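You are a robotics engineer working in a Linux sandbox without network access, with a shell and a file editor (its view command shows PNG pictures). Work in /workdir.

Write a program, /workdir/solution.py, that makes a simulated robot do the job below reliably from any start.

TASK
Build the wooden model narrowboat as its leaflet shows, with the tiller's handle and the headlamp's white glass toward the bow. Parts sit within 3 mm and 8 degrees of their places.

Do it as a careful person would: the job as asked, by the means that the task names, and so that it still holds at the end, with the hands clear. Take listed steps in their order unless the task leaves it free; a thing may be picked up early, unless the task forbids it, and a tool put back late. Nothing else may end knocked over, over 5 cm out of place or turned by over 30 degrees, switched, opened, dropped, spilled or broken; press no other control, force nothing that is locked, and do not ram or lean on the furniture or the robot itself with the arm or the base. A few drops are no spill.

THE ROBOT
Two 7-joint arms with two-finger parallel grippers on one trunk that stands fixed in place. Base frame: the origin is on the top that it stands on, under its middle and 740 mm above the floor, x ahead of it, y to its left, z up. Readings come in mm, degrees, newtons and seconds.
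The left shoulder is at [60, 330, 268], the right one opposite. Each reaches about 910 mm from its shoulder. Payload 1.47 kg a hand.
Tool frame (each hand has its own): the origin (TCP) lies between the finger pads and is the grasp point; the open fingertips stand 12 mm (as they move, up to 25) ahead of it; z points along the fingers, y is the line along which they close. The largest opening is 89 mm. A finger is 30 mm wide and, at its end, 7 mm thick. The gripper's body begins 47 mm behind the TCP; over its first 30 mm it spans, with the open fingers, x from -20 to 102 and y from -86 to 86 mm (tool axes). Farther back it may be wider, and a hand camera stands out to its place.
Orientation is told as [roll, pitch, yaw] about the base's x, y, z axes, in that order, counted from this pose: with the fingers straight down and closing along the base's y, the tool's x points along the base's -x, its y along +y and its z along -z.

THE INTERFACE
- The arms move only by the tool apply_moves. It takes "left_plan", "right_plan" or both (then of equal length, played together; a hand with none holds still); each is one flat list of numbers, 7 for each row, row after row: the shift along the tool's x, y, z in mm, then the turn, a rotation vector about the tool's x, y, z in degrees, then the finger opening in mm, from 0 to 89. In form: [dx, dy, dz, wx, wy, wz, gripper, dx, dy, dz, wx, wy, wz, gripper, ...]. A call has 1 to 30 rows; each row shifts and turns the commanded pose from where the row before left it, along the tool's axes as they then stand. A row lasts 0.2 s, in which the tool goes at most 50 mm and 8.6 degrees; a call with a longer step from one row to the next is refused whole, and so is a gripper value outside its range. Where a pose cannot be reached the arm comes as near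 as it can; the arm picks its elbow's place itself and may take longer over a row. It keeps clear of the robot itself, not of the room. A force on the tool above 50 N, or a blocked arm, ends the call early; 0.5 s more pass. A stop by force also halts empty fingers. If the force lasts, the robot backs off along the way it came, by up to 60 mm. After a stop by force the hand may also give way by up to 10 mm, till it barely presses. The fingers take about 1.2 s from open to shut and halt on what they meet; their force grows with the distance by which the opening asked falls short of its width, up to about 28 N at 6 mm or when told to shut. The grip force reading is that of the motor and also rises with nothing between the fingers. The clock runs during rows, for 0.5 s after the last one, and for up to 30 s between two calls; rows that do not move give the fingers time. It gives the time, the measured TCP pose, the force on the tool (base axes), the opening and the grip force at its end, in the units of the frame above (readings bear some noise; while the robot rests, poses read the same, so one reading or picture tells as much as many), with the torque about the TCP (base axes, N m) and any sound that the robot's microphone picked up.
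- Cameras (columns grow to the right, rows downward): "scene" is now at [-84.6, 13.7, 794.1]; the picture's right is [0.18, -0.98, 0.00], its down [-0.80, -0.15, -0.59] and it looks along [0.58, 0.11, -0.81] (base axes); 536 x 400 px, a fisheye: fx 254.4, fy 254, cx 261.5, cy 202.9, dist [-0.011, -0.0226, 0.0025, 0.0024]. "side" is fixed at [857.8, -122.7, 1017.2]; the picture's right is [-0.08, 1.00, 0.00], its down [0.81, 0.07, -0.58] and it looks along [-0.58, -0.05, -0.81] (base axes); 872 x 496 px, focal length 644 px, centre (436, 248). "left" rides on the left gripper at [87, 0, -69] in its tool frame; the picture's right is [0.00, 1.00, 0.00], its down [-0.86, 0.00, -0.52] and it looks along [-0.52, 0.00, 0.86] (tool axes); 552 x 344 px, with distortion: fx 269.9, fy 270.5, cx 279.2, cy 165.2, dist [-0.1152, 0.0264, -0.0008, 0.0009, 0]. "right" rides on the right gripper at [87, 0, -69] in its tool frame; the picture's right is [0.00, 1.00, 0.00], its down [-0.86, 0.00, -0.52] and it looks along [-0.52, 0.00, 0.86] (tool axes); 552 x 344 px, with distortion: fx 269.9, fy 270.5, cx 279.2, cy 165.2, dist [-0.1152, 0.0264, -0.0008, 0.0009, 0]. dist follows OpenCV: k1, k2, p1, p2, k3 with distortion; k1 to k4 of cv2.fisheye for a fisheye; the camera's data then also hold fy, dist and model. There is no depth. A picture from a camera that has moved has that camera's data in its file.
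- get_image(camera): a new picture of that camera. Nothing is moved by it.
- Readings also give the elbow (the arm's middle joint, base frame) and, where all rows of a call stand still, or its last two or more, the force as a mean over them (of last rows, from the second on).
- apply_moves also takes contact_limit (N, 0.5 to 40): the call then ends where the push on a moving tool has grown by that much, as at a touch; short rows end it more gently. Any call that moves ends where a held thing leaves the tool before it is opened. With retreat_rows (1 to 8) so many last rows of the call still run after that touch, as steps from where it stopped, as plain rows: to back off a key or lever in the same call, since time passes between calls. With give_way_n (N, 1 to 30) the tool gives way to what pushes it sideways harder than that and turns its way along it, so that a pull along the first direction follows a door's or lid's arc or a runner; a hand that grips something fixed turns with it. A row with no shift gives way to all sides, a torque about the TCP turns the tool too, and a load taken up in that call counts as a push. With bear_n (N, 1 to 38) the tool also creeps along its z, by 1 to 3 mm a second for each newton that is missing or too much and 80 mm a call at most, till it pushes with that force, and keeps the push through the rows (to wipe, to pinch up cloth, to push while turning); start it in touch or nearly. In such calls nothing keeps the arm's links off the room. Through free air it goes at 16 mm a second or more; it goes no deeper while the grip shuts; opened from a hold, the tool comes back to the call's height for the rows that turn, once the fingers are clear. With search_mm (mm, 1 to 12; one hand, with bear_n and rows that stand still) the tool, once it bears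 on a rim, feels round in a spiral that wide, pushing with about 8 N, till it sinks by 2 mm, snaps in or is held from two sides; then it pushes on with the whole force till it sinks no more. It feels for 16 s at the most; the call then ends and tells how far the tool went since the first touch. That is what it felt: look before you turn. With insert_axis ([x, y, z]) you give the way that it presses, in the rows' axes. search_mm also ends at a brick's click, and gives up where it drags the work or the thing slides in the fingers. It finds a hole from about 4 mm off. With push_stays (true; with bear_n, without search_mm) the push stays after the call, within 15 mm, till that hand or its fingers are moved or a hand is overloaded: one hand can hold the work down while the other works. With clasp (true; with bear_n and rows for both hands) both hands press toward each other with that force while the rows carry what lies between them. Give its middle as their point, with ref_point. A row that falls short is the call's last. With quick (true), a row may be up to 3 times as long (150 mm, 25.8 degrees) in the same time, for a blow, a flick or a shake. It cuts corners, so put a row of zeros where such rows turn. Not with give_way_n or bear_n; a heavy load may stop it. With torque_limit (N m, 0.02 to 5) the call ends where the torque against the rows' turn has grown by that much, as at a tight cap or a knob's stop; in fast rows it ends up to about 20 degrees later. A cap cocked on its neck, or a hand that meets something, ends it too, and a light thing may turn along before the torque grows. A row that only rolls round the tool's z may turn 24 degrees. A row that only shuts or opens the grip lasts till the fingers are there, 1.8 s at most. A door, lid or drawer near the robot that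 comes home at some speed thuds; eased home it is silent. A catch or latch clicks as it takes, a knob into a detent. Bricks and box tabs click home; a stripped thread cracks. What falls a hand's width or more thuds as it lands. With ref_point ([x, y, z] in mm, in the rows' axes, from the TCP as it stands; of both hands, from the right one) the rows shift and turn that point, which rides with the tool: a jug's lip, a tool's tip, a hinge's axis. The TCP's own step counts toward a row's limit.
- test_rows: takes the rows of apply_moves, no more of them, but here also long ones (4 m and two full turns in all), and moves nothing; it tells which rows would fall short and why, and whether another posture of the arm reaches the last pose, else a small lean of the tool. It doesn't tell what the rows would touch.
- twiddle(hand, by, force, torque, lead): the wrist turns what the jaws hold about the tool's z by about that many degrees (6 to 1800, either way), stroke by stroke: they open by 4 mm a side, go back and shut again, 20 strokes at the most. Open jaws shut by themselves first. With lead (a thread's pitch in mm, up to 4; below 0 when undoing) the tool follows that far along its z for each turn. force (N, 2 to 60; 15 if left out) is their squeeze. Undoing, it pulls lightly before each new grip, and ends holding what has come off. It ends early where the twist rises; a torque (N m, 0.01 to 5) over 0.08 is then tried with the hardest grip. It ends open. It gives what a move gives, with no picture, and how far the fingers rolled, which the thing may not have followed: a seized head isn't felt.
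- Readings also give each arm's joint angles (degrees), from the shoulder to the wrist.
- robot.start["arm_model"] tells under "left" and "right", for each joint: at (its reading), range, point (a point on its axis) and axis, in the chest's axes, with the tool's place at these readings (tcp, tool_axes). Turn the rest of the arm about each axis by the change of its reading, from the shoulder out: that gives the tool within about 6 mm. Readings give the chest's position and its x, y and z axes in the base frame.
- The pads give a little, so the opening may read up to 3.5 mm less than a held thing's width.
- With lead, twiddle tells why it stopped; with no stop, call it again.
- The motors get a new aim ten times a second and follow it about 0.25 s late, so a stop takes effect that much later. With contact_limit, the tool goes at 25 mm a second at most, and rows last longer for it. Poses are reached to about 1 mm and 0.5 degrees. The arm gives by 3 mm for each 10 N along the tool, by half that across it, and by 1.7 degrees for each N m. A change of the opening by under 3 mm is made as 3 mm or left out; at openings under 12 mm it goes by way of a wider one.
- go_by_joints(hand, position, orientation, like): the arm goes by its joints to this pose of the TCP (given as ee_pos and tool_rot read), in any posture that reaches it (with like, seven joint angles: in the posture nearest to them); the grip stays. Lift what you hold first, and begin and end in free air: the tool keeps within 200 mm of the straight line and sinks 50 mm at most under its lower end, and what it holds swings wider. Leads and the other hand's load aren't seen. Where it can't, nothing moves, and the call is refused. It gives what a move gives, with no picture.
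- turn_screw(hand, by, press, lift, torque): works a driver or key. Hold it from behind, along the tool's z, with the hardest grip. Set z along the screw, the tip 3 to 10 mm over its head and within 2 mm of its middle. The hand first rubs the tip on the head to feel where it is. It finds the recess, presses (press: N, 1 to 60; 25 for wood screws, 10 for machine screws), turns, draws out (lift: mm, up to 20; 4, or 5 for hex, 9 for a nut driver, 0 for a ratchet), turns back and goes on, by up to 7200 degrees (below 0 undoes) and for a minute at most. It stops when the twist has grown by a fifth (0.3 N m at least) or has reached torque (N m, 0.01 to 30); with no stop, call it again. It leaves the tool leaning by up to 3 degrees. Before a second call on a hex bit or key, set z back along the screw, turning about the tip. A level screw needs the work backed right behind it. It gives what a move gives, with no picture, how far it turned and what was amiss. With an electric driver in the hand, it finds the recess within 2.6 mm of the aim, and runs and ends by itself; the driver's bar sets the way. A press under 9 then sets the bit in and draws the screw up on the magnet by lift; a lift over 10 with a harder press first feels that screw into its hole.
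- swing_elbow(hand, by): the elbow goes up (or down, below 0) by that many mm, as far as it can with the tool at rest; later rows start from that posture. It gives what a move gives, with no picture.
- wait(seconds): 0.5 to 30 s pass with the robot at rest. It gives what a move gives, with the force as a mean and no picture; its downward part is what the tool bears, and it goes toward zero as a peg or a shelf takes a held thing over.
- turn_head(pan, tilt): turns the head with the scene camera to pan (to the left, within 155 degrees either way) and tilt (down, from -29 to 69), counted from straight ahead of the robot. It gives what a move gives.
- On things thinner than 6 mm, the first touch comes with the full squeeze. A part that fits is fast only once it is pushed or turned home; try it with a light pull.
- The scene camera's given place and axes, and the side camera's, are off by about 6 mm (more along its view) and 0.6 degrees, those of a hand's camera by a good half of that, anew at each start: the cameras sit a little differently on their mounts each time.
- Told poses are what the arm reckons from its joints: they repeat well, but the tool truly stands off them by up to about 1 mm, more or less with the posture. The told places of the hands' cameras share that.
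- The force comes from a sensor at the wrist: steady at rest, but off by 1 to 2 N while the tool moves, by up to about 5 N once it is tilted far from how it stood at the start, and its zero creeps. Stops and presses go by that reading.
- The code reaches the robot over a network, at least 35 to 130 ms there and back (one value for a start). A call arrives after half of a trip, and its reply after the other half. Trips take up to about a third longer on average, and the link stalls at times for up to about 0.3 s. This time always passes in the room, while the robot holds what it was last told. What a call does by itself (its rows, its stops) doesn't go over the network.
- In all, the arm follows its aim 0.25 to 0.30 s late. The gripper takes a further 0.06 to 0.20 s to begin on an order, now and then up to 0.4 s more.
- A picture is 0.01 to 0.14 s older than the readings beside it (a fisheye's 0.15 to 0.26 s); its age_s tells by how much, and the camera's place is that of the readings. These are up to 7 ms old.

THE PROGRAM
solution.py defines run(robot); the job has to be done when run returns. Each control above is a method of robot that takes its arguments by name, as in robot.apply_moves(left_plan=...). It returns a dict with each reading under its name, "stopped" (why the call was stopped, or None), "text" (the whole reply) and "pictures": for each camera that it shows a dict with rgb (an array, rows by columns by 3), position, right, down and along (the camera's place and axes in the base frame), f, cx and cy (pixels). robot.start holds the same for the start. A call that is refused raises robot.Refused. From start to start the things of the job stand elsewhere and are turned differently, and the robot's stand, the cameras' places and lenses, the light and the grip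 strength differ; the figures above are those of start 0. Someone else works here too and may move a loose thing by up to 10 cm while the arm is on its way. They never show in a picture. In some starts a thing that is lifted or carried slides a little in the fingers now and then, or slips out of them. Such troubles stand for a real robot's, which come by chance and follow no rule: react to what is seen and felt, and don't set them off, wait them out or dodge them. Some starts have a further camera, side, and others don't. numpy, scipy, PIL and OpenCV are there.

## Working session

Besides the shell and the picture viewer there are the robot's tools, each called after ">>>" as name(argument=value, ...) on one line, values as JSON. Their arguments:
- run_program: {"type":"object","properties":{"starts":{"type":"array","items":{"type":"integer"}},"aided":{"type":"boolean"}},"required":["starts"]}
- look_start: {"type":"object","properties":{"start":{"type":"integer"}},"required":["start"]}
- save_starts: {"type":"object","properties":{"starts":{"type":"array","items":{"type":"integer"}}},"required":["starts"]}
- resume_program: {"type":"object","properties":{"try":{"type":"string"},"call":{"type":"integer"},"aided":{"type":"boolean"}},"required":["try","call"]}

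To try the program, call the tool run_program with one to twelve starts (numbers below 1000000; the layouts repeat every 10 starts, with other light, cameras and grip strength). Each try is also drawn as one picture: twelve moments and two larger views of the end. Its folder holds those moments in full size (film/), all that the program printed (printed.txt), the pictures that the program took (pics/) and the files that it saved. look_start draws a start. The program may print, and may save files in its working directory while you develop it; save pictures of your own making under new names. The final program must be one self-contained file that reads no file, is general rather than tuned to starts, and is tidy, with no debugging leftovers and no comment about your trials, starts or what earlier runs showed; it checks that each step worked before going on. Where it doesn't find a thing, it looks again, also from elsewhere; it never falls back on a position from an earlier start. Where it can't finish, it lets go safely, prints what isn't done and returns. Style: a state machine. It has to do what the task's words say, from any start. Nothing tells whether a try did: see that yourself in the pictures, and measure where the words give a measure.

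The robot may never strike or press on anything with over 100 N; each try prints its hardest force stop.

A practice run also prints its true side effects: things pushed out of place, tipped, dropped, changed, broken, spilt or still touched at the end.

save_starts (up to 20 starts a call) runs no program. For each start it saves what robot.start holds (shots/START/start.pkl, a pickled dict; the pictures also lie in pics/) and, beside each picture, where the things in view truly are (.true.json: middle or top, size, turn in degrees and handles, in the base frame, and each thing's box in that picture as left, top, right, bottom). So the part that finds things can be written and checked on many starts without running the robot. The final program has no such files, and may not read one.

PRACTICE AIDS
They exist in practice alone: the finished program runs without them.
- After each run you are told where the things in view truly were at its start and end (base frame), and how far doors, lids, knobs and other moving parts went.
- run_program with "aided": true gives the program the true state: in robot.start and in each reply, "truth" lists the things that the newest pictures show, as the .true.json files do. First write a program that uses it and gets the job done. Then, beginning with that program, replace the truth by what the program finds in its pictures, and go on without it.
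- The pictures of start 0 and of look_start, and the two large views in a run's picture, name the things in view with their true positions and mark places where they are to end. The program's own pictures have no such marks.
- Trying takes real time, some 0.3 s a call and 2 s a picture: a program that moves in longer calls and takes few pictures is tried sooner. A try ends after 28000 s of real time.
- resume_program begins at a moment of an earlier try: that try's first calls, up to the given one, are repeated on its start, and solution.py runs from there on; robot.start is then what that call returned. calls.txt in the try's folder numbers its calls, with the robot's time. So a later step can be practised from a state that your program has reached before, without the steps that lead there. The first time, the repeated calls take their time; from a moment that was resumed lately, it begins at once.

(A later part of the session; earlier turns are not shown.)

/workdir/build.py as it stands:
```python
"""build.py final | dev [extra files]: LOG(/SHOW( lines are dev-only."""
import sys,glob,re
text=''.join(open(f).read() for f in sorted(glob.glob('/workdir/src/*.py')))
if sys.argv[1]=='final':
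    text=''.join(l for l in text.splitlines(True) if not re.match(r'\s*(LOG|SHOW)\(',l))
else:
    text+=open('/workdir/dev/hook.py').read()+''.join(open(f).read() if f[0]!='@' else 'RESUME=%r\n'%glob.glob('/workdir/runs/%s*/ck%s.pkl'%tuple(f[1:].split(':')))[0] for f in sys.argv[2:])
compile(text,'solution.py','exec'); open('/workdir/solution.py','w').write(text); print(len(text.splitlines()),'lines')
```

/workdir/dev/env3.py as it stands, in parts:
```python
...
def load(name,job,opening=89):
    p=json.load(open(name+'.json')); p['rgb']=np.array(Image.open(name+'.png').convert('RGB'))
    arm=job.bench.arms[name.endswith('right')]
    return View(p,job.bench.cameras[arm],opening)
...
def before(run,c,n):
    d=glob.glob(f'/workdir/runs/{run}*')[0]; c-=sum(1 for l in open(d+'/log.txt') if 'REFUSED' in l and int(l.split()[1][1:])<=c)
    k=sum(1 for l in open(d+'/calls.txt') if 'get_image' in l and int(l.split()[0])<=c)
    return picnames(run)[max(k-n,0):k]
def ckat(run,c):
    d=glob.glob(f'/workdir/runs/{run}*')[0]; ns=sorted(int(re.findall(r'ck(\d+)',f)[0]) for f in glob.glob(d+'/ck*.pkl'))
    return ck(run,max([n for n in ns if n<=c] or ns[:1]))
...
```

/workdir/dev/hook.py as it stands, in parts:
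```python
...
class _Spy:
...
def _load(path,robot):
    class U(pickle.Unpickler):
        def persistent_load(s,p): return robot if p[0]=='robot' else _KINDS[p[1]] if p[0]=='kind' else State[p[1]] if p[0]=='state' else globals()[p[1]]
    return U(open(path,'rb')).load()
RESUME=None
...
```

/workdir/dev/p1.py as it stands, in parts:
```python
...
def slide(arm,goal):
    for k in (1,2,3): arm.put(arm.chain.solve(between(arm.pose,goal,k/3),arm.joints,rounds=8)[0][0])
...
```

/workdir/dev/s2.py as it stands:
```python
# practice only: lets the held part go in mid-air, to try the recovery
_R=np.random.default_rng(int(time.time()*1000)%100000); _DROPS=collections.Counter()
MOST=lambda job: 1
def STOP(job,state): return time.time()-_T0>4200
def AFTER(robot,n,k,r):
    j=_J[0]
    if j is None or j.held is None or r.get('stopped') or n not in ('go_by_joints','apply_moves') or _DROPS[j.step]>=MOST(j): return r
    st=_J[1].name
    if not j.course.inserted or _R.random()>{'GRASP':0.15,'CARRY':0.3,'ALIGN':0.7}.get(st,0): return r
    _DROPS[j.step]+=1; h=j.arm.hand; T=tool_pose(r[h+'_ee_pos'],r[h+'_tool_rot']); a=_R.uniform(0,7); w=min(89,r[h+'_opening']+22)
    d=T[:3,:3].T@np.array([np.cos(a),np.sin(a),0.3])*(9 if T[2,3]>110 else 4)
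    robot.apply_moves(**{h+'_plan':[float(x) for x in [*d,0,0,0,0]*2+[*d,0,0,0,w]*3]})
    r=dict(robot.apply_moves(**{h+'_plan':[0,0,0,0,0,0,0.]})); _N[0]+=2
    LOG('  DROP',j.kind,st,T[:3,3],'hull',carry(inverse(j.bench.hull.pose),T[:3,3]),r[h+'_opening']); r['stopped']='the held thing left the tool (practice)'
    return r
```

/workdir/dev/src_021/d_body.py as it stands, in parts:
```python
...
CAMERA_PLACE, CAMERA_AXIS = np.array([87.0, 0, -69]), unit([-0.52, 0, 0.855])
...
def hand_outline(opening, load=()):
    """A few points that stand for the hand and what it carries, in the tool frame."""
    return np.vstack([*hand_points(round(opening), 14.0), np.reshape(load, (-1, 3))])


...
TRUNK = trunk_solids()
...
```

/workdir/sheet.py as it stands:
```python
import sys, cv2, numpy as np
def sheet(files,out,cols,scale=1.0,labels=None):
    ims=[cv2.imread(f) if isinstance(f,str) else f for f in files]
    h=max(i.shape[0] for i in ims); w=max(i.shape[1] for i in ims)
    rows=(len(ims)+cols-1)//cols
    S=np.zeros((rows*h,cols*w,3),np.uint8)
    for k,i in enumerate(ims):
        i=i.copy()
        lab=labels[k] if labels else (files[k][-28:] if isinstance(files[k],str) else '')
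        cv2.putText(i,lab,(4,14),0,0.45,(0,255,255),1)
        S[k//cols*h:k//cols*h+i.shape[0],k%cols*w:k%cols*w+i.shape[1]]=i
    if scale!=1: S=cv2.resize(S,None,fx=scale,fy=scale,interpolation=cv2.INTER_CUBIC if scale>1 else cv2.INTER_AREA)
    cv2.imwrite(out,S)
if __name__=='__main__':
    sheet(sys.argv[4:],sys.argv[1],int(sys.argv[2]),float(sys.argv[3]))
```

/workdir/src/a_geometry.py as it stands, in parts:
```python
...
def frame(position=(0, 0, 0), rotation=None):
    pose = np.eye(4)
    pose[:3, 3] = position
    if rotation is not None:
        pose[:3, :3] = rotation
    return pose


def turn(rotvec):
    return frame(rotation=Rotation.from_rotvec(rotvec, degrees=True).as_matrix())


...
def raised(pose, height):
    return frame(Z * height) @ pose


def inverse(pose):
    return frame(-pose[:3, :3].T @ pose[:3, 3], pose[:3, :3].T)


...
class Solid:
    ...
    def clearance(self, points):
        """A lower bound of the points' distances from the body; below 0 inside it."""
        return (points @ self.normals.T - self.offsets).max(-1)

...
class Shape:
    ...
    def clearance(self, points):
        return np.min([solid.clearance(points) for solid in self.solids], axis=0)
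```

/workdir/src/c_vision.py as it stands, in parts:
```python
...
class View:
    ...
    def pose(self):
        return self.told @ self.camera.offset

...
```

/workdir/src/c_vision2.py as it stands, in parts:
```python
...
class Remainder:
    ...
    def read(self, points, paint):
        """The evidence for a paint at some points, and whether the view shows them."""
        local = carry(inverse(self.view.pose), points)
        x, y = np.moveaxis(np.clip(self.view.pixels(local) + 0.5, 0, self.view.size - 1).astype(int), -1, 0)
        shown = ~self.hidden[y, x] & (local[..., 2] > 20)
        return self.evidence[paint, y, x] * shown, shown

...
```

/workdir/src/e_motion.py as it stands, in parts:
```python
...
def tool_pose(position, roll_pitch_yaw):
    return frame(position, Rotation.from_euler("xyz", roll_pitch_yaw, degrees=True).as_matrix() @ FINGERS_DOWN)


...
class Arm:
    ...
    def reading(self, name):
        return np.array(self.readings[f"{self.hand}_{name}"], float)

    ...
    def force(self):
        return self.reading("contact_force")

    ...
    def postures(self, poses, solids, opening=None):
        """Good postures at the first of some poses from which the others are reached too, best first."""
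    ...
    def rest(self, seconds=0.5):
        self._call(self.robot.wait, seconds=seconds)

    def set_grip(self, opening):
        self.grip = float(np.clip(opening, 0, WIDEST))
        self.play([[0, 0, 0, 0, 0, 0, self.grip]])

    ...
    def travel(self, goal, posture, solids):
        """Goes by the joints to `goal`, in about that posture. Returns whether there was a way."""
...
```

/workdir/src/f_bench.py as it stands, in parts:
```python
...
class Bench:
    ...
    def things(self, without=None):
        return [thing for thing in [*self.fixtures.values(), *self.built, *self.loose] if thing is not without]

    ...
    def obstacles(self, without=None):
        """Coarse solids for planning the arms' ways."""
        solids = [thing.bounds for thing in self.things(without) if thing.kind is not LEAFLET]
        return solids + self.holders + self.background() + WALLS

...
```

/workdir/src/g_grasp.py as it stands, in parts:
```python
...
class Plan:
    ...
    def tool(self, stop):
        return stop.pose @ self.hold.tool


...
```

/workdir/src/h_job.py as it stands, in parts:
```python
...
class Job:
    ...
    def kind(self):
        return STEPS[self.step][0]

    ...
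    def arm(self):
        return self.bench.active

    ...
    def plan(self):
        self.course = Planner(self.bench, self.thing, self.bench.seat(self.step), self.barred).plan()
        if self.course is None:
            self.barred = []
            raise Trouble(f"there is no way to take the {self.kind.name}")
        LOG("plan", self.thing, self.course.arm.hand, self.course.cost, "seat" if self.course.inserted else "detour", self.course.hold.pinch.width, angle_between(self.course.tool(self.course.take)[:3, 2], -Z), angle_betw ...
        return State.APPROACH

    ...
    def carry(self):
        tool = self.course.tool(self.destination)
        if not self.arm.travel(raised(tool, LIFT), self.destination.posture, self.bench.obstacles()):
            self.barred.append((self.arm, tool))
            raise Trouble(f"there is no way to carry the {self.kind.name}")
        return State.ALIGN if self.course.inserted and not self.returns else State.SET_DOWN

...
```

```bash
cd /workdir; pkill -f "sleep 60"; sort -k2 -n /tmp/mon.txt | tail -1; cat > dev/lg3.sh <<'E'
#!/bin/bash
# lg3.sh RUN FROM TO : very short log between two calls
grep -E "plan |DROP|true-lost|TROUBLE|inspect|searched|no route|REFUSED|touched|slid|Traceback|Error|check |${X:-NOTHING}" /workdir/runs/$1*/log.txt | awk -v a=${2:-0} -v b=${3:-99999} '{c=substr($2,2)+0} c>=a&&c<=b' | sed -E 's/^ *[0-9]+ //; s/; the commanded pose.*//; s/([0-9]{2})\.[0-9]+/\1/g; s/(\.[0-9])[0-9]\b/\1/g; s/(model|mushroom|cabin|water|life|the|of|held thing) //g; s/ +/ /g; s/TROUBLE.*practice.*/./; s/stopped in row.*force.*/FORCE/' | grep -v '^c[0-9]* \.$' | awk '{k=$0; sub(/^c[0-9]+ /,"",k); gsub(/[-0-9.]+/,"",k); if (k!=p && k!=pp || k!=ppp) print; ppp=pp; pp=p; p=k}' | cut -c1-${W:-110}
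E
chmod +x dev/lg3.sh; dev/lg3.sh 023_start72 200 1250
```

```text
19:48:30 1515 2.53
c203 DROP red GRASP [441 209 73] hull [-301 174 73] 0.0
c210 true-lost red [449 201 21] hull [-292 182 21] tilt 0 yaw -176
c215 plan red cabin@[448 201 20]t0m0.8 left 44 seat 70 15 15
c245 check [0.0 0.9 -0.8] (1.5 0.9)
c245 plan blue cabin@[117 -11 16]t0m0.9 left 21 seat 56 0.0 0.0
c265 DROP blue ALIGN [264 -48 112] hull [-40 -0.8 111] 0.0
c272 true-lost blue [330 -133 24] hull [43 65 23] tilt 19 yaw -1.0
c285 inspect [331 -138 28] blue 3 blue cabin@[330 -132 24]t19m0.8
c285 plan blue cabin@[330 -132 24]t19m0.8 left 19 seat 56 0.4 18
c311 check [-0.6 0.2 -0.5] (0.7 1.0)
c311 plan green cabin@[211 221 21]t0m0.7 right 23 seat 56 0.0 0.0
c337 DROP green CARRY [280 44 143] hull [-133 15 143] 0.0
c344 true-lost green [370 30 33] hull [-119 104 32] tilt 162 yaw -98
c357 inspect [365 30 32] green 3 green cabin@[366 29 41]t2m0.4
c357 plan green cabin@[366 29 41]t2m0.4 right 13 seat 56 0.0 0.0
c378 inspect [367 29 41] green 3 green cabin@[368 29 42]t1m0.5
c378 plan green cabin@[368 29 42]t1m0.5 right 12 seat 56 0.0 0.0
c399 inspect [367 29 41] green 3 green cabin@[368 29 41]t1m0.5
c399 plan green cabin@[368 29 41]t1m0.5 right 11 seat 56 0.0 0.0
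c408 TROUBLE fingers did not shut squarely on green cabin
c414 true-lost green [368 30 33] hull [-119 102 32] tilt 163 yaw -96
c427 inspect [366 29 41] green 3 green cabin@[366 29 41]t1m0.5
c427 plan green cabin@[366 29 41]t1m0.5 right 14 seat 56 0.0 0.0
c453 searched [2.7 -2.0 7.1] [2.9 -2.2 8.8]
c470 searched [1.5 5.0 7.1] [0.6 3.3 6.6]
c489 searched [-0.9 -0.5 3.4] [-4.4 0.5 10]
c495 TROUBLE green does not go in
c507 check [-157 106 -20] (189 14)
c507 plan green cabin@[365 28 42]t13m0.0 left 47 seat 56 19 15
c543 searched [2.6 2.6 7.2] [0.2 1.4 7.6]
c561 searched [-2.2 3.6 5.8] [-4.8 -6.0 6.6]
c580 searched [-1.8 -1.4 3.8] [-5.3 -7.1 7.9]
c587 TROUBLE green does not go in
c603 true-lost green [368 28 32] hull [-115 101 31] tilt 164 yaw -95
c615 inspect [363 28 41] green 3 green cabin@[364 28 42]t1m0.6
c615 plan green cabin@[364 28 42]t1m0.6 left 13 seat 56 0.0 0.0
c644 searched [1.9 2.1 8.3] [1.5 1.6 6.4]
c662 searched [1.6 7.7 6.8] [0.5 3.0 7.3]
c681 searched [0.0 7.8 5.2] [-2.3 2.5 7.8]
c687 TROUBLE green does not go in
c700 check [-154 99 -24] (185 5.7)
c700 plan green cabin@[362 28 40]t4m0.0 left 10 seat 56 0.0 0.1
c716 held 0.5 [-0.5 -0.3 3.8] [-0.6 -2.6 -0.0] slid
c719 held 0.8 [-0.1 -0.0 2.8] [-0.3 -3.1 -0.3] slid
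c727 searched [-1.0 1.9 8.2] [-1.8 1.5 9.0]
c745 searched [1.0 8.7 6.3] [1.3 1.3 6.8]
c764 searched [-3.2 8.9 5.0] [-4.4 -3.3 9.0]
c770 TROUBLE green does not go in
c783 check [-150 95 -27] (179 3.1)
c783 plan green cabin@[363 23 35]t2m0.0 left 27 seat 56 0.0 0.2
c800 held 0.8 [-0.0 -0.3 2.3] [-0.4 -3.2 -0.1] slid
c811 searched [-1.3 1.5 6.9] [-3.5 1.1 9.3]
c830 searched [-1.0 9.7 5.2] [-1.5 3.2 8.8]
c851 searched [-3.2 8.5 3.1] [-4.0 -0.9 10]
c857 TROUBLE green does not go in
c870 check [-147 94 -32] (176 4.9)
c870 plan green cabin@[363 20 30]t4m0.0 left 27 seat 56 0.0 0.2
c898 searched [1.2 4.0 7.6] [1.3 1.8 7.1]
c915 searched [3.5 1.2 6.4] [2.5 -0.3 7.6]
c934 searched [2.1 6.3 3.7] [1.3 0.4 4.2]
c940 TROUBLE green does not go in
c953 check [-143 95 -23] (175 6.7)
c953 plan tiller@[264 -587 7.5]t90m0.8 right 115 detour 12 0.0 0.0
c981 check [511 238 -33] (544 95)
c981 plan tiller@[479 -420 8.4]t90m0.0 left 82 seat 12 60 30
c1004 DROP tiller CARRY [484 -302 186] hull [218 219 186] 0.0
c1011 true-lost tiller [569 -196 9.0] hull [110 303 8.7] tilt 90 yaw -92
c1027 inspect [393 -105 32] tiller 3 None
c1079 inspect [392 -116 32] tiller 3 None
c1127 inspect [393 -105 32] tiller 3 None
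c1181 inspect [365 21 20] green 3 green cabin@[363 20 24]t175m0.8
c1194 inspect [426 -26 8.6] ro3 roof@[422 -24 17]t12m0.8
c1207 inspect [343 -296 12] can 3 can@[344 -296 11]t91m0.6
c1218 inspect [155 -473 12] vent 3 vent@[158 -467 12]t7m0.8
c1229 inspect [171 -404 12] vent 3 vent@[173 -398 12]t1m0.9
c1239 inspect [254 -500 28] bow board 3 bow board@[254 -503 32]t1m0.7
```

```bash
cd /workdir; dev/lg3.sh 023_start78 230 1400 | head -62
```

```text
c243 inspect [157 285 21] red 3 red cabin@[169 280 21]t167m0.8
c243 plan red cabin@[169 280 21]t167m0.8 right 188 detour 70 19 74
c266 check [585 177 -14] (592 119)
c266 plan red cabin@[450 -268 28]t90m0.0 right 96 seat 70 60 30
c299 check [-0.5 -0.0 -0.1] (0.5 0.2)
c299 plan blue cabin@[342 478 16]t1m0.8 left 33 seat 56 0.0 0.1
c321 DROP blue CARRY [334 336 139] hull [-147 67 138] 0.0
c328 true-lost blue [414 352 17] hull [-161 147 15] tilt 180 yaw -165
c331 plan blue cabin@[414 352 16]t0m0.8 left 24 seat 56 15 15
c353 searched [3.8 -1.0 8.7] [2.0 2.5 7.6]
c368 searched [3.0 3.5 8.8] [0.8 2.0 6.0]
c382 searched [0.7 -8.3 8.6] [0.0 -3.6 8.6]
c386 TROUBLE blue does not go in
c398 check [-117 146 -42] (192 73)
c398 plan blue cabin@[413 353 17]t0m0.0 left 24 seat 56 15 15
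c420 searched [0.2 -1.4 8.2] [-2.5 -1.0 8.8]
c435 searched [-1.2 -1.1 8.9] [-3.3 -1.7 6.6]
c450 searched [-2.1 -4.9 8.6] [-1.8 -3.2 8.1]
c454 TROUBLE blue does not go in
c466 check [-115 146 -42] (191 73)
c466 plan blue cabin@[413 352 16]t0m0.0 left 24 seat 56 15 15
c489 searched [8.0 -4.0 8.7] [2.3 -0.3 6.1]
c504 searched [0.7 -7.0 8.6] [-2.3 -3.4 9.2]
c519 searched [-2.1 1.8 8.6] [-3.2 2.0 9.8]
c522 TROUBLE blue does not go in
c534 check [-112 144 -41] (188 73)
c534 plan blue cabin@[413 353 17]t0m0.0 left 24 seat 56 15 15
c556 searched [1.8 -3.1 8.8] [-3.1 -2.8 10]
c571 searched [9.9 -4.1 8.6] [2.9 1.1 7.0]
c586 searched [1.0 -6.5 8.7] [-0.7 -3.3 8.5]
c590 TROUBLE blue does not go in
c602 check [-109 142 -41] (184 72)
c602 plan blue cabin@[412 352 17]t0m0.0 left 24 seat 56 15 15
c624 searched [3.3 -1.9 8.7] [1.7 1.4 5.9]
c638 searched [1.6 3.0 9.1] [-1.7 2.3 7.1]
c652 searched [-1.8 4.4 8.6] [-2.5 1.9 9.6]
c655 TROUBLE blue does not go in
c667 check [-107 140 -41] (181 72)
c667 plan blue cabin@[411 352 17]t0m0.0 left 24 seat 56 15 15
c689 searched [4.3 -2.2 8.8] [0.4 3.9 9.0]
c703 searched [-1.1 -1.1 8.6] [-3.2 -0.5 7.9]
c716 searched [-0.3 3.3 8.7] [-2.1 1.8 7.0]
c719 TROUBLE blue does not go in
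c731 check [-104 138 -42] (178 71)
c731 plan blue cabin@[411 351 17]t1m0.0 left 24 seat 56 15 15
c754 searched [5.2 -1.4 8.7] [1.1 2.3 8.0]
c768 searched [-1.1 -4.1 8.6] [-3.2 -2.3 8.4]
c783 searched [0.8 -7.1 8.6] [-1.1 -3.3 8.5]
c787 TROUBLE blue does not go in
c799 check [-100 137 -41] (175 71)
c799 plan blue cabin@[410 350 16]t0m0.0 left 24 seat 56 15 15
c822 searched [2.3 -2.8 8.7] [-0.5 -2.9 6.4]
c837 searched [4.0 3.3 8.7] [1.5 2.5 7.7]
c852 searched [-1.2 1.3 8.5] [-2.5 2.2 7.9]
c855 TROUBLE blue does not go in
c867 check [-98 134 -42] (172 71)
c867 plan blue cabin@[410 350 17]t0m0.0 left 25 seat 56 15 15
c890 searched [0.6 -1.8 8.5] [-2.8 -2.2 10]
c905 searched [4.7 2.9 8.2] [1.2 2.9 8.0]
c920 searched [9.8 -3.8 8.7] [3.4 -0.3 8.3]
c924 TROUBLE blue does not go in
c936 check [-95 133 -42] (169 70)
```

```bash
cd /workdir; PAD=85 SC=3 V=0 python dev/rp.py 023_start72:357:green:366,30 023_start72:615:green:364,28 | cut -c1-150
```

```text
023_start72:357:green:366,30 [(np.float64(0.9), array([373.,  28.,  33.]))]
(array([365.99,  29.17,  41.95]), np.float64(2.4951272817574948), np.float64(0.4590748745745532))
023_start72:615:green:364,28 [(np.float64(0.89), array([363.,  30.,  33.]))]
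(array([363.99,  28.86,  42.1 ]), np.float64(1.3299850878469206), np.float64(0.6125990893168571))
```

View /workdir/v/a.png

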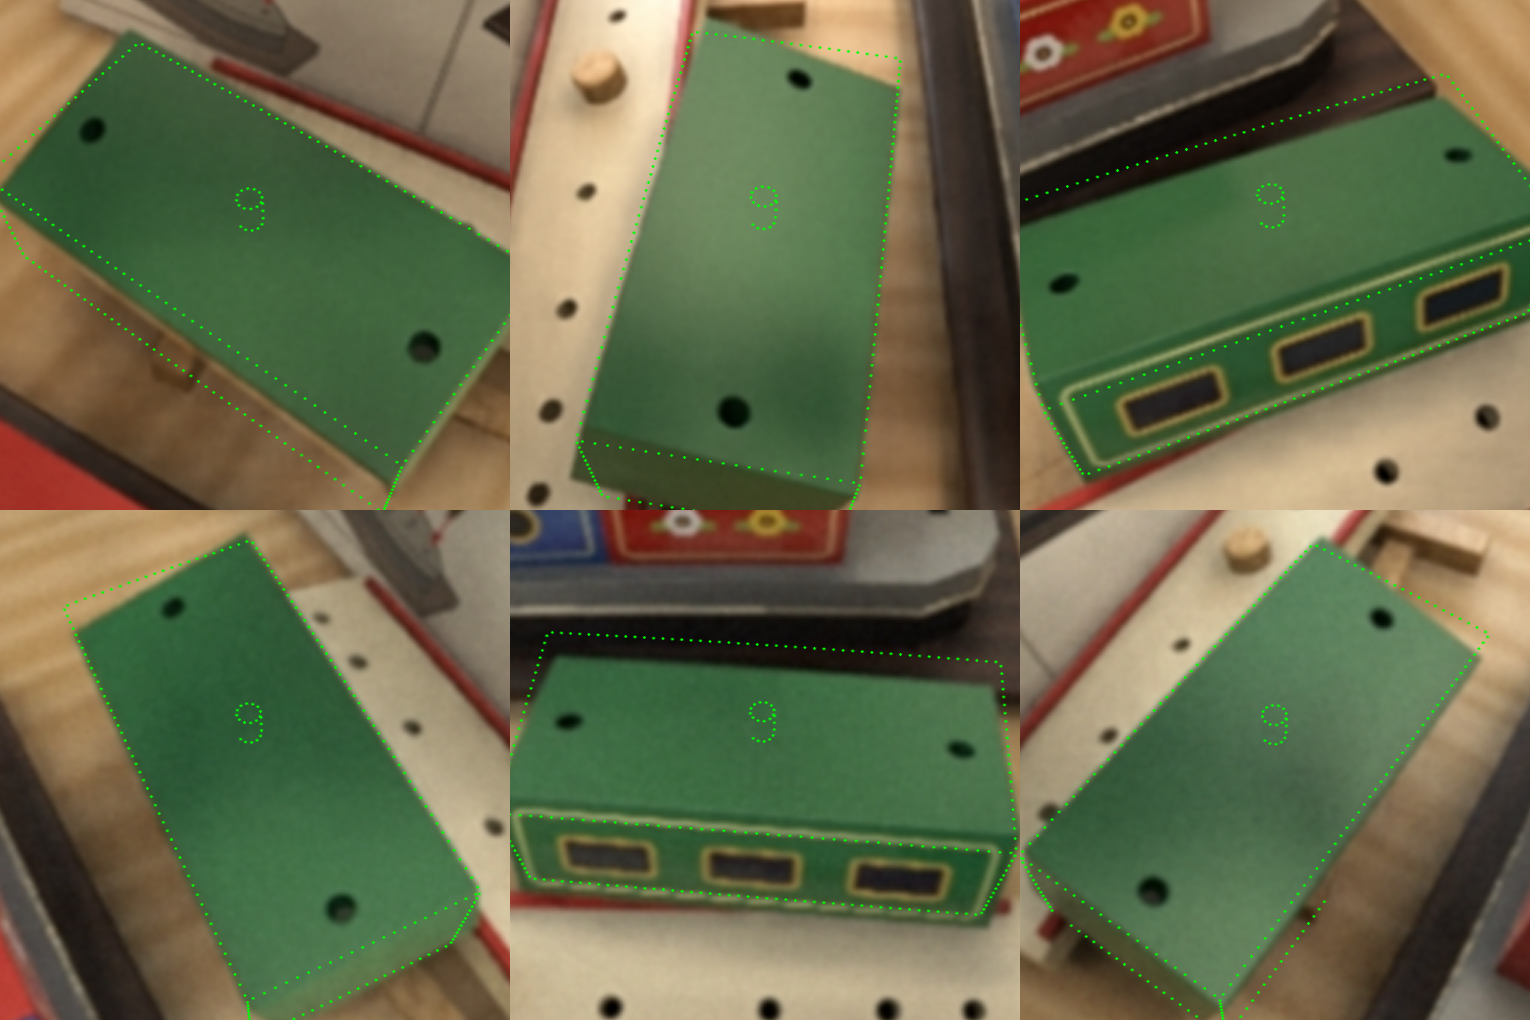

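```bash
cd /workdir; (dev/lg3.sh 023_start78 936 | grep -v searched; echo; dev/lg3.sh 023_start77 300;  echo; dev/lg3.sh 023_start79 300) | grep -E "^$|DROP|true-lost|TROUBLE|None|inspect.*(vent|tiller|bow|chim|can)" | sed -E 's/TROUBLE (a move )?(left|right)?//; s/ hull \[/ h[/; s/inspect \[[^]]*\] [a-z ]*[0-9] /I /; s/there is no way to take/NOWAY/; s/true-lost/T/' | awk '{k=$0; sub(/^c[0-9]+ /,"",k); gsub(/[-0-9.]+/,"",k); if (k!=p && k!=pp) print; pp=p; p=k}' | cut -c1-75 | paste - - | cut -c1-150
```

```text
c952 DROP green CARRY [285 409 149] h[-198 8.2 148] 0.0	c959 T green [186 482 21] h[-271 -90 19] tilt 164 yaw -140
c1083 DROP tiller CARRY [337 135 158] h[76 59 158] 0.0	c1090 T tiller [374 292 6.0] h[-80 96 5.3] tilt 90 yaw -131
c1116 I tiller@[372 292 7.0]t90m0.6	c1155  hand ended early: FORCE
c1164 T tiller [136 60 6.0] h[152 -141 4.8] tilt 90 yaw 79	c1180 I tiller@[136 59 6.0]t90m0.6
c1188  hand ended early: FORCE	c1359 T bow board [257 -287 32] h[499 -20 30] tilt 0 yaw -92
c1375 I tiller@[136 60 6.1]t90m0.6	c1393 DROP bow board ALIGN [277 86 111] h[124 -0.7 111] 0.0
c1400 T bow board [336 47 24] h[164 58 23] tilt 104 yaw -179	c1414 I bow board@[335 46 24]t105m0.6
c1414 NOWAY bow board	c1561 T headlamp [88 -234 18] h[444 -190 18] tilt 0 yaw 120
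c1576 I bow board@[335 46 24]t104m0.7	c1590 DROP headlamp CARRY [268 48 201] h[162 -9.3 201] 0.0
c1597 T headlamp [46 -47 7.0] h[257 -232 7.2] tilt 80 yaw 107	
c303 T blue [330 205 28] h[-184 95 27] tilt 90 yaw -138	c392 fingers met something at green cabin
c398 T green [207 373 21] h[-345 -38 20] tilt 0 yaw 109	c417 DROP green CARRY [333 274 189] h[-255 93 189] 0.0
c472 DROP roCARRY [224 46 186] h[-19 -0.3 186] 0.0	c479 T ro[304 30 10] h[-7.8 79 9.2] tilt 167 yaw -91
c479 T rorest [393 61 6.0] h[-44 166 5.1] tilt 0 yaw -93	c482 NOWAY roof
c532 T ro[360 310 9.0] h[-290 118 7.9] tilt 0 yaw -89	c642 DROP chimney CARRY [356 343 153] h[-323 113 153] 0.0
c649 T chimney [366 375 7.0] h[-356 121 6.7] tilt 90 yaw 109	c661 I chimney@[366 375 7.6]t89m0.7
c712 DROP can CARRY [217 87 152] h[-58 -9.4 152] 0.0	c719 T can [241 101 94] h[-73 13 94] tilt 92 yaw -26
c732 I can@[241 100 94]t91m0.7	c772  hand ended early: stopped in row 5 (left hand): left tool
c781 T vent [494 -330 12] h[336 298 11] tilt 0 yaw 108	c856 I vent@[109 -233 11]t179m0.8
c884 DROP vent ALIGN [223 63 155] h[-34 -0.7 155] 0.0	c891 T vent [-14 60 8.0] h[-13 -237 8.2] tilt 59 yaw -4.0
c909 I vent@[-13 60 8.1]t60m0.7	c928  hand ended early: FORCE
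c951 NOWAY vent	c1009 T vent [359 336 8.0] h[-316 114 8.3] tilt 59 yaw -55
c1026 I None	c1038 I vent@[360 335 8.0]t60m0.9
c1038 NOWAY vent	c1110 T vent [224 63 88] h[-35 -0.2 88] tilt 0 yaw -97
c1136 I vent@[-14 59 8.0]t58m0.8	c1136 NOWAY vent
c1360 T ring [396 -466 5.0] h[480 208 5.3] tilt 0 yaw -127	c1389 I vent@[-14 58 7.6]t59m0.7
c1415 DROP ring ALIGN [214 16 158] h[13 -6.8 158] 0.0	c1422 T ring [245 14 92] h[12 24 91] tilt 10 yaw -53
c1438 I None	c1530 DROP tiller CARRY [365 -155 130] h[173 156 129] 0.0
c1537 T tiller [405 -58 6.0] h[73 188 5.3] tilt 90 yaw 176	c1556 I tiller@[405 -59 6.0]t90m0.6
c1573 fingers met something at tiller	c1609  hand ended early: stopped in row 3 (right hand): left tool
c1616 T tiller [420 -81 6.0] h[95 205 5.3] tilt 90 yaw -156	c1633 I tiller@[419 -80 6.5]t89m0.7
c1645 fingers did not shut squarely on tiller	c1651 T tiller [427 -95 6.0] h[109 213 5.3] tilt 90 yaw -171
c1788 I bow board@[228 -441 31]t1m0.7	c1800 I headlamp@[476 -215 18]t0m0.8
c1820 I vent@[-14 58 7.7]t57m0.7	c1922 DROP bow board GRASP [227 -437 88] h[464 39 88] 0.0
c1929 T bow board [212 -515 -736] h[544 28 -735] tilt 90 yaw 0.0	c2090 I vent@[-14 59 8.2]t58m0.7
c2187 DROP headlamp CARRY [210 -130 123] h[160 0.4 123] 0.0	c2194 T headlamp [217 -119 49] h[148 5.5 48] tilt 83 yaw -119
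	c310 DROP red CARRY [244 257 110] h[-277 40 110] 0.0
c317 T red [243 222 28] h[-242 38 27] tilt 9 yaw -41	c376 DROP blue ALIGN [139 21 121] h[-40 -65 120] 0.0
c383 T blue [90 20 28] h[-39 -114 27] tilt 90 yaw 87	c470 fingers met something at blue cabin
c565 DROP green CARRY [379 302 110] h[-324 175 109] 56	c621 DROP roALIGN [139 -0.0 150] h[-19 -65 150] 0.0
c628 T ro[137 16 16] h[-36 -67 16] tilt 15 yaw -90	c628 T rorest [330 -19 6.0] h[-1.2 125 5.8] tilt 0 yaw -92
c689 T chimney [71 -69 7.0] h[48 -134 6.5] tilt 90 yaw -124	c705 I chimney@[71 -68 7.5]t89m0.7
c755 DROP chimney ALIGN [220 121 119] h[-140 13 119] 0.0	c764 T chimney [263 145 7.0] h[-163 56 7.2] tilt 90 yaw 178
c780 I chimney@[264 144 7.5]t90m0.5	c780 NOWAY chimney
c817 I None	c832 I chimney@[264 144 7.8]t90m0.6
c832 NOWAY chimney	c870 I None
c885 I chimney@[264 144 7.4]t90m0.5	c885 NOWAY chimney
c903 I None	c917 I chimney@[264 144 7.9]t90m0.6
c917 NOWAY chimney	c940 T can [351 -330 10] h[311 145 9.5] tilt 92 yaw -108
c955 I None	c970 I chimney@[264 144 7.8]t90m0.6
c998 DROP can ALIGN [217 41 119] h[-61 13 119] 0.0	c1006 T can [37 36 10] h[-56 -167 10] tilt 92 yaw -90
c1052 I can@[37 35 10]t90m0.4	c1052 NOWAY can
c1098 I None	c1158 I can@[36 36 10]t91m0.4
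c1158 NOWAY can	c1300 T vent [328 -496 12] h[475 124 12] tilt 180 yaw 30
c1318 I can@[36 36 10]t91m0.4	c1337 DROP vent ALIGN [206 14 155] h[-33 0.4 155] 0.0
c1344 T vent [231 18 100] h[-37 25 100] tilt 0 yaw -137	c1358 I vent@[231 18 99]t1m0.8
c1449 DROP vent CARRY [346 -184 143] h[164 142 143] 0.0	c1456 T vent [286 -305 8.0] h[284 82 7.0] tilt 59 yaw 16
c1477 I vent@[285 -305 8.3]t61m0.7	c1547 DROP ring ALIGN [198 -26 158] h[6.3 -6.9 158] 0.0
c1554 T ring [179 -31 93] h[10 -26 93] tilt 0 yaw 92	c1569 I None
c1643 DROP tiller CARRY [227 152 160] h[-172 21 160] 0.0	c1650 T tiller [90 253 17] h[-272 -115 17] tilt 90 yaw 2.0
c1675 I tiller@[89 252 17]t91m0.7	c1685 fingers did not shut squarely on tiller
c1694 T tiller [72 262 17] h[-281 -133 17] tilt 90 yaw 166	c1712 I tiller@[70 260 17]t90m0.7
c1712 NOWAY tiller	c1878 T bow board [179 -446 32] h[426 -27 31] tilt 0 yaw -87
c1898 I tiller@[71 261 17]t91m0.7	c1914 DROP bow board CARRY [178 -442 127] h[422 -27 127] 0.0
c1921 T bow board [202 -503 4.0] h[483 -4.2 3.7] tilt 90 yaw -83	c1934 I bow board@[201 -502 4.5]t90m0.7
c2012 DROP headlamp ALIGN [212 -187 121] h[168 -0.6 121] 0.0	c2019 T headlamp [137 -138 7.0] h[118 -74 6.2] tilt 83 yaw -169
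```

```bash
cd /workdir; grep -E " c(1116|114[0-9]|115[0-5]|118[0-8]) " runs/023_start78/log.txt | grep -v shown | cut -c1-170 | tail -14; grep -E "^118[5-8] " runs/023_start78/calls.txt | cut -c1-260; grep -E " c(909|92[0-8]) " runs/023_start77/log.txt | cut -c1-150 | tail -5; ls runs/023_start78/film
```

```text
 1995 c1155   stopped apply_moves stopped in row 4 (left hand): the force on the tool changed by as much as was asked; the commanded pose now lies on the row's line, as f
 1995 c1155 TROUBLE a move of the left hand ended early: stopped in row 4 (left hand): the force on the tool changed by as much as was asked; the commanded pose now lies 
 1995 c1155 == RECOVER tiller t=2135
 2018 c1180 inspect [140.27 46.10 12.00] tiller 3 tiller@[136.00 59.90 6.00]t90m0.64
 2018 c1180 stock (tiller@[136.00 59.90 6.00]t90m0.64) missing ()
 2018 c1180 == CHOOSE tiller t=2170
 2018 c1180 == PLAN tiller t=2170
 2019 c1180 plan tiller@[136.00 59.90 6.00]t90m0.64 left 80.70 seat 12 60.00 30.05
 2019 c1180 == APPROACH tiller t=2170
 2025 c1185 == GRASP tiller t=2186
 2026 c1187 sight 0.84 [136.32 59.27 6.03] (0.74 1.72)
 2027 c1188   stopped apply_moves stopped in row 4 (left hand): the force on the tool changed by as much as was asked; the commanded pose now lies on the row's line, as f
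 2027 c1188 TROUBLE a move of the left hand ended early: stopped in row 4 (left hand): the force on the tool changed by as much as was asked; the commanded pose now lies 
 2027 c1188 == RECOVER tiller t=2189
1185 2185.8 s go_by_joints
1186 2186.8 s wait
1187 2186.9 s get_image
1188 2188.7 s apply_moves
 1145 c927 sight 0.93 [109.34 -233.44 11.83] (0.67 0.91)
 1145 c927   shown o090
 1146 c928   stopped apply_moves stopped in row 4 (left hand): the force on the tool changed by as much as was asked; the commanded pose now lies on t
 1146 c928 TROUBLE a move of the left hand ended early: stopped in row 4 (left hand): the force on the tool changed by as much as was asked; the comma
 1146 c928 == RECOVER vent t=1626
00_0s.png
01_51s.png
02_129s.png
03_219s.png
04_455s.png
05_705s.png
06_984s.png
07_1240s.png
08_1711s.png
09_2104s.png
10_2731s.png
11_2987s.png
```

```bash
cd /workdir; cat > /tmp/d.py <<'E'
exec(open('/workdir/dev/env3.py').read())
ims=[]
for run,c in (('023_start78',1187),('023_start77',927)):
    J=ckat(run,c); B=J.bench; n=before(run,c,1)[0]; v=load(n,J,27); T=v.tool
    print(run,'tool',T[:3,3],'z',T[:3,2],'x',T[:3,0])
    for d in (0,20):
        U=T@frame(Z*d); pts=carry(U,hand_outline(27))
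        print('  ',d,'table',pts[:,2].min().round(),{t.kind.name[:5]:int(g) for t in B.things() if (g:=clearance(t.solids,pts,60,-np.inf).min())<50},'trunk',clearance(TRUNK,pts,200,-np.inf).min().round(),'cam',carry(U,CAMERA_PLACE),'back',carry(U,(0,0,-200)))
    ims.append(cv2.imread(n+'.png')[::-1,::-1])
cv2.imwrite('v/a.png',np.hstack(ims))
E
python /tmp/d.py
```

```text
023_start78 tool [193.5   37.51  53.98] z [-0.85  0.17 -0.5 ] x [-0.49  0.09  0.87]
   0 table 29.0 {'hull': 15, 'green': 16, 'tille': 24} trunk 89.0 cam [209.48  34.22 163.81] back [363.51   4.12 153.89]
   20 table 19.0 {'hull': 9, 'green': 17, 'tille': 7} trunk 75.0 cam [192.48  37.56 153.82] back [346.51   7.46 143.9 ]
023_start77 tool [ 159.33 -198.85   54.71] z [-0.71 -0.49 -0.5 ] x [-0.41 -0.28  0.87]
   0 table 29.0 {'hull': 17, 'peg b': 38, 'green': 18, 'roof': 10, 'vent': 43} trunk 75.0 cam [ 172.69 -189.52  164.55] back [ 302.07 -100.68  154.66]
   20 table 19.0 {'hull': 19, 'peg b': 34, 'green': 10, 'roof': 7, 'vent': 24} trunk 56.0 cam [ 158.42 -199.34  154.56] back [ 287.8  -110.5   144.67]
```

View /workdir/v/a.png

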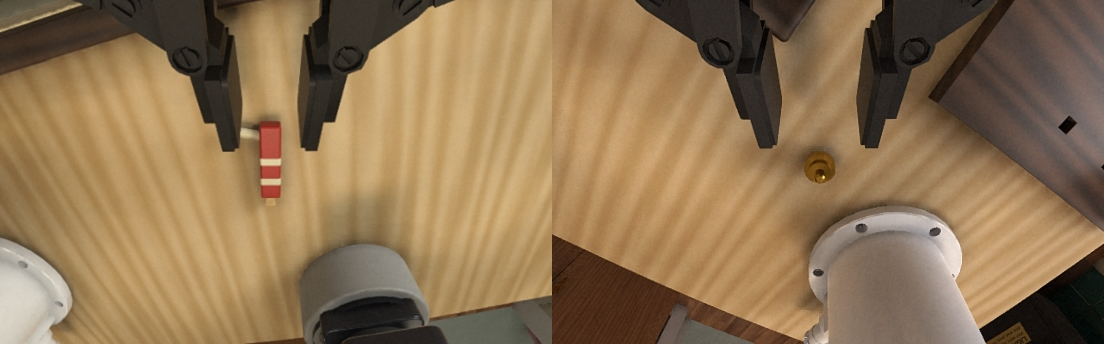

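```bash
cd /workdir; cat > /tmp/d.py <<'E'
exec(open('/workdir/dev/env3.py').read())
for run,c in (('023_start78',1187),('023_start78',1154),('023_start77',927)):
    J=ckat(run,c); B=J.bench; n=before(run,c,1)[0]; v=load(n,J,27); U=v.tool@frame(Z*17); print(run,c,U[:3,3])
    pts=np.vstack([carry(t.pose,t.kind.shape.edge) for t in [B.hull,*B.built]]); p=carry(inverse(U),pts)
    for z in range(-40,-260,-20):
        q=p[(p[:,2]<z)&(p[:,2]>z-20)&(abs(p[:,1])<70)]
        if len(q): k=np.argmin(np.hypot(q[:,0],np.maximum(abs(q[:,1])-25,0))); print('  ',q[k].round(),end='')
    print()
E
python /tmp/d.py; ls runs/023_start78/pics | grep -v -E "left|right" | head -4
```

```text
023_start78 1187 [179.05  40.35  45.49]
   [-36.  36. -57.]   [-38.  29. -61.]   [-49.   3. -80.]   [ -61.   46. -100.]
023_start78 1154 [179.54  40.91  46.03]
   [-35.  38. -55.]   [-38.  28. -61.]   [-49.  29. -80.]   [ -61.   43. -100.]
023_start77 927 [ 147.2  -207.19   46.22]
   [-46.   4. -59.]   [-41.   6. -62.]   [-51.  28. -80.]   [ -63.   18. -100.]   [ -35.   66. -139.]   [ -43.   55. -151.]   [ -46.   65. -161.]
000_scene.json
000_scene.png
000_side.json
000_side.png
```

```bash
cd /workdir; cat > dev/s3.py <<'E'
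def run(robot):
    robot=_Spy(robot); job,state,_N[0]=_load(RESUME,robot); _J[0]=job; _J[1:]=[state]; B=job.bench; arm=B.active; arm.set_grip(20); job.step=None
    rng=np.random.default_rng(0); solids=B.obstacles()
    for tilt in (90,84,78,72):
        for _ in range(3000):
            R=turn(Z*rng.uniform(0,360))@tool_pose((0,0,0),(0,-tilt,0)); T=frame((rng.uniform(100,520),rng.uniform(-520,420),100))@R
            if T[2,0]<0: raise SystemExit('camera down')
            pts=np.vstack([carry(raised(T,-80),hand_outline(20)),carry(raised(T,-80),[(0,y,-z) for y in (-45,45) for z in (170,220,270)])])
            if clearance(solids+TRUNK,pts,60,-np.inf).min()<12: continue
            P=arm.postures([T,raised(T,-40)],solids)
            if P and P[0][0]<90 and arm.travel(T,P[0][1],solids): break
        else: print('none',tilt); continue
        arm.slide(raised(T,-30),10); arm.rest(); f0,m0=arm.force,arm.reading('moment')
        s=arm.slide(raised(T,-92),2,contact_limit=6); arm.rest(); f,m=arm.force-f0,arm.reading('moment')-m0; Rt=arm.pose[:3,:3]
        print(tilt,arm.pose[:3,3].round(1),(s or '')[:70],'F',(f@Rt).round(1),'M',(m@Rt*1000).round(0))
        arm.slide(T,10)
E
ls runs/022_start69/ck*; python build.py dev dev/s3.py @022_start69:254
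```

```text
runs/022_start69/ck198.pkl
runs/022_start69/ck254.pkl
runs/022_start69/ck279.pkl
2599 lines
```

>>> resume_program(try="022_start69", call=254, aided=true)

```text
start 69: the program crashed; ended at 511 s after 1 calls; force stops 0; side effects: none; picture: runs/024_start69/film.png
truly, at the start (base frame, mm): model hull middle [205.0, -20.0, 26.0], turned -90.0 degrees; red cabin middle [246.0, 258.0, 21.0], turned -45.0 degrees; blue cabin middle [76.0, 204.0, 17.0], turned 38.0 degrees; green cabin middle [382.0, 304.0, 21.0], turned -46.0 degrees; cabin roof middle [330.0, -19.0, 21.0], turned -92.0 degrees; model chimney middle [106.0, -80.0, 7.0], turned 135.0 degrees; model water can middle [351.0, -330.0, 10.0], turned -108.0 degrees; mushroom vent middle [384.0, -478.0, 12.0], turned -173.0 degrees; mushroom vent middle [322.0, -267.0, 12.0], turned -142.0 degrees; model life ring middle [289.0, -181.0, 5.0], turned 108.0 degrees; model tiller middle [105.0, -217.0, 6.0], turned 85.0 degrees; bow board middle [179.0, -446.0, 32.0], turned -87.0 degrees; model headlamp middle [376.0, -380.0, 18.0], turned 88.0 degrees; model boat leaflet middle [483.0, -7.0, 133.0], turned -88.0 degrees; roof rest middle [330.0, -19.0, 6.0], turned -92.0 degrees; black relay middle [570.0, -320.0, 26.0], turned 0.0 degrees
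truly, at the end (base frame, mm): model hull middle [205.0, -20.0, 26.0], turned -90.0 degrees; red cabin middle [246.0, 258.0, 21.0], turned -45.0 degrees; blue cabin middle [76.0, 204.0, 17.0], turned 38.0 degrees; green cabin middle [382.0, 304.0, 21.0], turned -46.0 degrees; cabin roof middle [330.0, -19.0, 21.0], turned -92.0 degrees; model chimney middle [106.0, -80.0, 7.0], turned 135.0 degrees; model water can middle [351.0, -330.0, 10.0], turned -108.0 degrees; mushroom vent middle [384.0, -478.0, 12.0], turned -173.0 degrees; mushroom vent middle [372.0, -294.0, 12.0], turned -95.0 degrees; model life ring middle [289.0, -181.0, 5.0], turned 108.0 degrees; model tiller middle [105.0, -217.0, 6.0], turned 85.0 degrees; bow board middle [179.0, -446.0, 32.0], turned -87.0 degrees; model headlamp middle [376.0, -380.0, 18.0], turned 88.0 degrees; black relay middle [570.0, -320.0, 26.0], turned 0.0 degrees; peg board middle [210.0, -367.0, 8.0], turned -87.0 degrees; fuse stand middle [598.0, -365.0, 9.0], turned 0.0 degrees
camera down
```

```bash
cd /workdir; sed -i 's/(0,-tilt,0)/(0,tilt,0)/' dev/s3.py; python - <<'E'
exec(open('/workdir/dev/env.py').read())
print(tool_pose((0,0,0),(0,90,0))[2,0],tool_pose((0,0,0),(0,-90,0))[2,0])
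E
python build.py dev dev/s3.py @022_start69:254
```

```text
1.0 -1.0
2599 lines
```

>>> resume_program(try="022_start69", call=254, aided=true)

```text
start 69: the program ran to its end; ended at 567 s after 31 calls; force stops 0; side effects: none; picture: runs/025_start69/film.png
truly, at the start (base frame, mm): model hull middle [205.0, -20.0, 26.0], turned -90.0 degrees; red cabin middle [246.0, 258.0, 21.0], turned -45.0 degrees; blue cabin middle [76.0, 204.0, 17.0], turned 38.0 degrees; green cabin middle [382.0, 304.0, 21.0], turned -46.0 degrees; cabin roof middle [330.0, -19.0, 21.0], turned -92.0 degrees; model chimney middle [106.0, -80.0, 7.0], turned 135.0 degrees; model water can middle [351.0, -330.0, 10.0], turned -108.0 degrees; mushroom vent middle [384.0, -478.0, 12.0], turned -173.0 degrees; mushroom vent middle [322.0, -267.0, 12.0], turned -142.0 degrees; model life ring middle [289.0, -181.0, 5.0], turned 108.0 degrees; model tiller middle [105.0, -217.0, 6.0], turned 85.0 degrees; bow board middle [179.0, -446.0, 32.0], turned -87.0 degrees; model headlamp middle [376.0, -380.0, 18.0], turned 88.0 degrees; model boat leaflet middle [483.0, -7.0, 133.0], turned -88.0 degrees; roof rest middle [330.0, -19.0, 6.0], turned -92.0 degrees; black relay middle [570.0, -320.0, 26.0], turned 0.0 degrees
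truly, at the end (base frame, mm): model hull middle [205.0, -20.0, 26.0], turned -90.0 degrees; red cabin middle [246.0, 258.0, 21.0], turned -45.0 degrees; blue cabin middle [76.0, 204.0, 17.0], turned 38.0 degrees; green cabin middle [382.0, 304.0, 21.0], turned -46.0 degrees; cabin roof middle [330.0, -19.0, 21.0], turned -92.0 degrees; model chimney middle [106.0, -80.0, 7.0], turned 135.0 degrees; model water can middle [351.0, -330.0, 10.0], turned -108.0 degrees; mushroom vent middle [384.0, -478.0, 12.0], turned -173.0 degrees; mushroom vent middle [372.0, -294.0, 12.0], turned -95.0 degrees; model life ring middle [289.0, -181.0, 5.0], turned 108.0 degrees; model tiller middle [105.0, -217.0, 6.0], turned 85.0 degrees; bow board middle [179.0, -446.0, 32.0], turned -87.0 degrees; model headlamp middle [376.0, -380.0, 18.0], turned 88.0 degrees; scrap tray middle [660.0, 330.0, 15.0], turned 180.0 degrees; filter cover middle [830.0, 320.0, 76.0], turned -180.0 degrees; brass thumb nut middle [830.0, 320.0, 124.0], turned -180.0 degrees
solution.py:2593: UserWarning: Gimbal lock detected. Setting third angle to zero since it is not possible to uniquely determine all angles.
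  if P and P[0][0]<90 and arm.travel(T,P[0][1],solids): break
90 [280.4 388.1  54.7] stopped in row 9 (left hand): the force on the tool changed by as much F [ 1.8  0.1 -0.3] M [   0. -177.   23.]
84 [337.9 406.6  46.1] stopped in row 13 (left hand): the force on the tool changed by as muc F [-0.1  0.1 -0.6] M [20. 28. -3.]
78 [297.8 412.9  36.4] stopped in row 19 (left hand): the force on the tool changed by as muc F [ 1.5 -0.1 -0.1] M [ -11. -108.   -3.]
72 [454.1 385.   27.6] stopped in row 23 (left hand): the force on the tool changed by as muc F [-0.2  0.3  0.3] M [40. 36. -7.]
```

```bash
cd /workdir; python - <<'E'
import cv2,glob,numpy as np
fs=sorted(glob.glob('runs/025_start69/film/*')); ims=[cv2.imread(f) for f in fs]; print(len(fs),ims[0].shape)
sel=[ims[i] for i in (2,3,5,6,8,10)]; sel=[cv2.resize(i,(480,int(480*i.shape[0]/i.shape[1]))) for i in sel]
cv2.imwrite('v/a.png',np.vstack([np.hstack(sel[:3]),np.hstack(sel[3:])]))
E
```

```text
12 (400, 640, 3)
```

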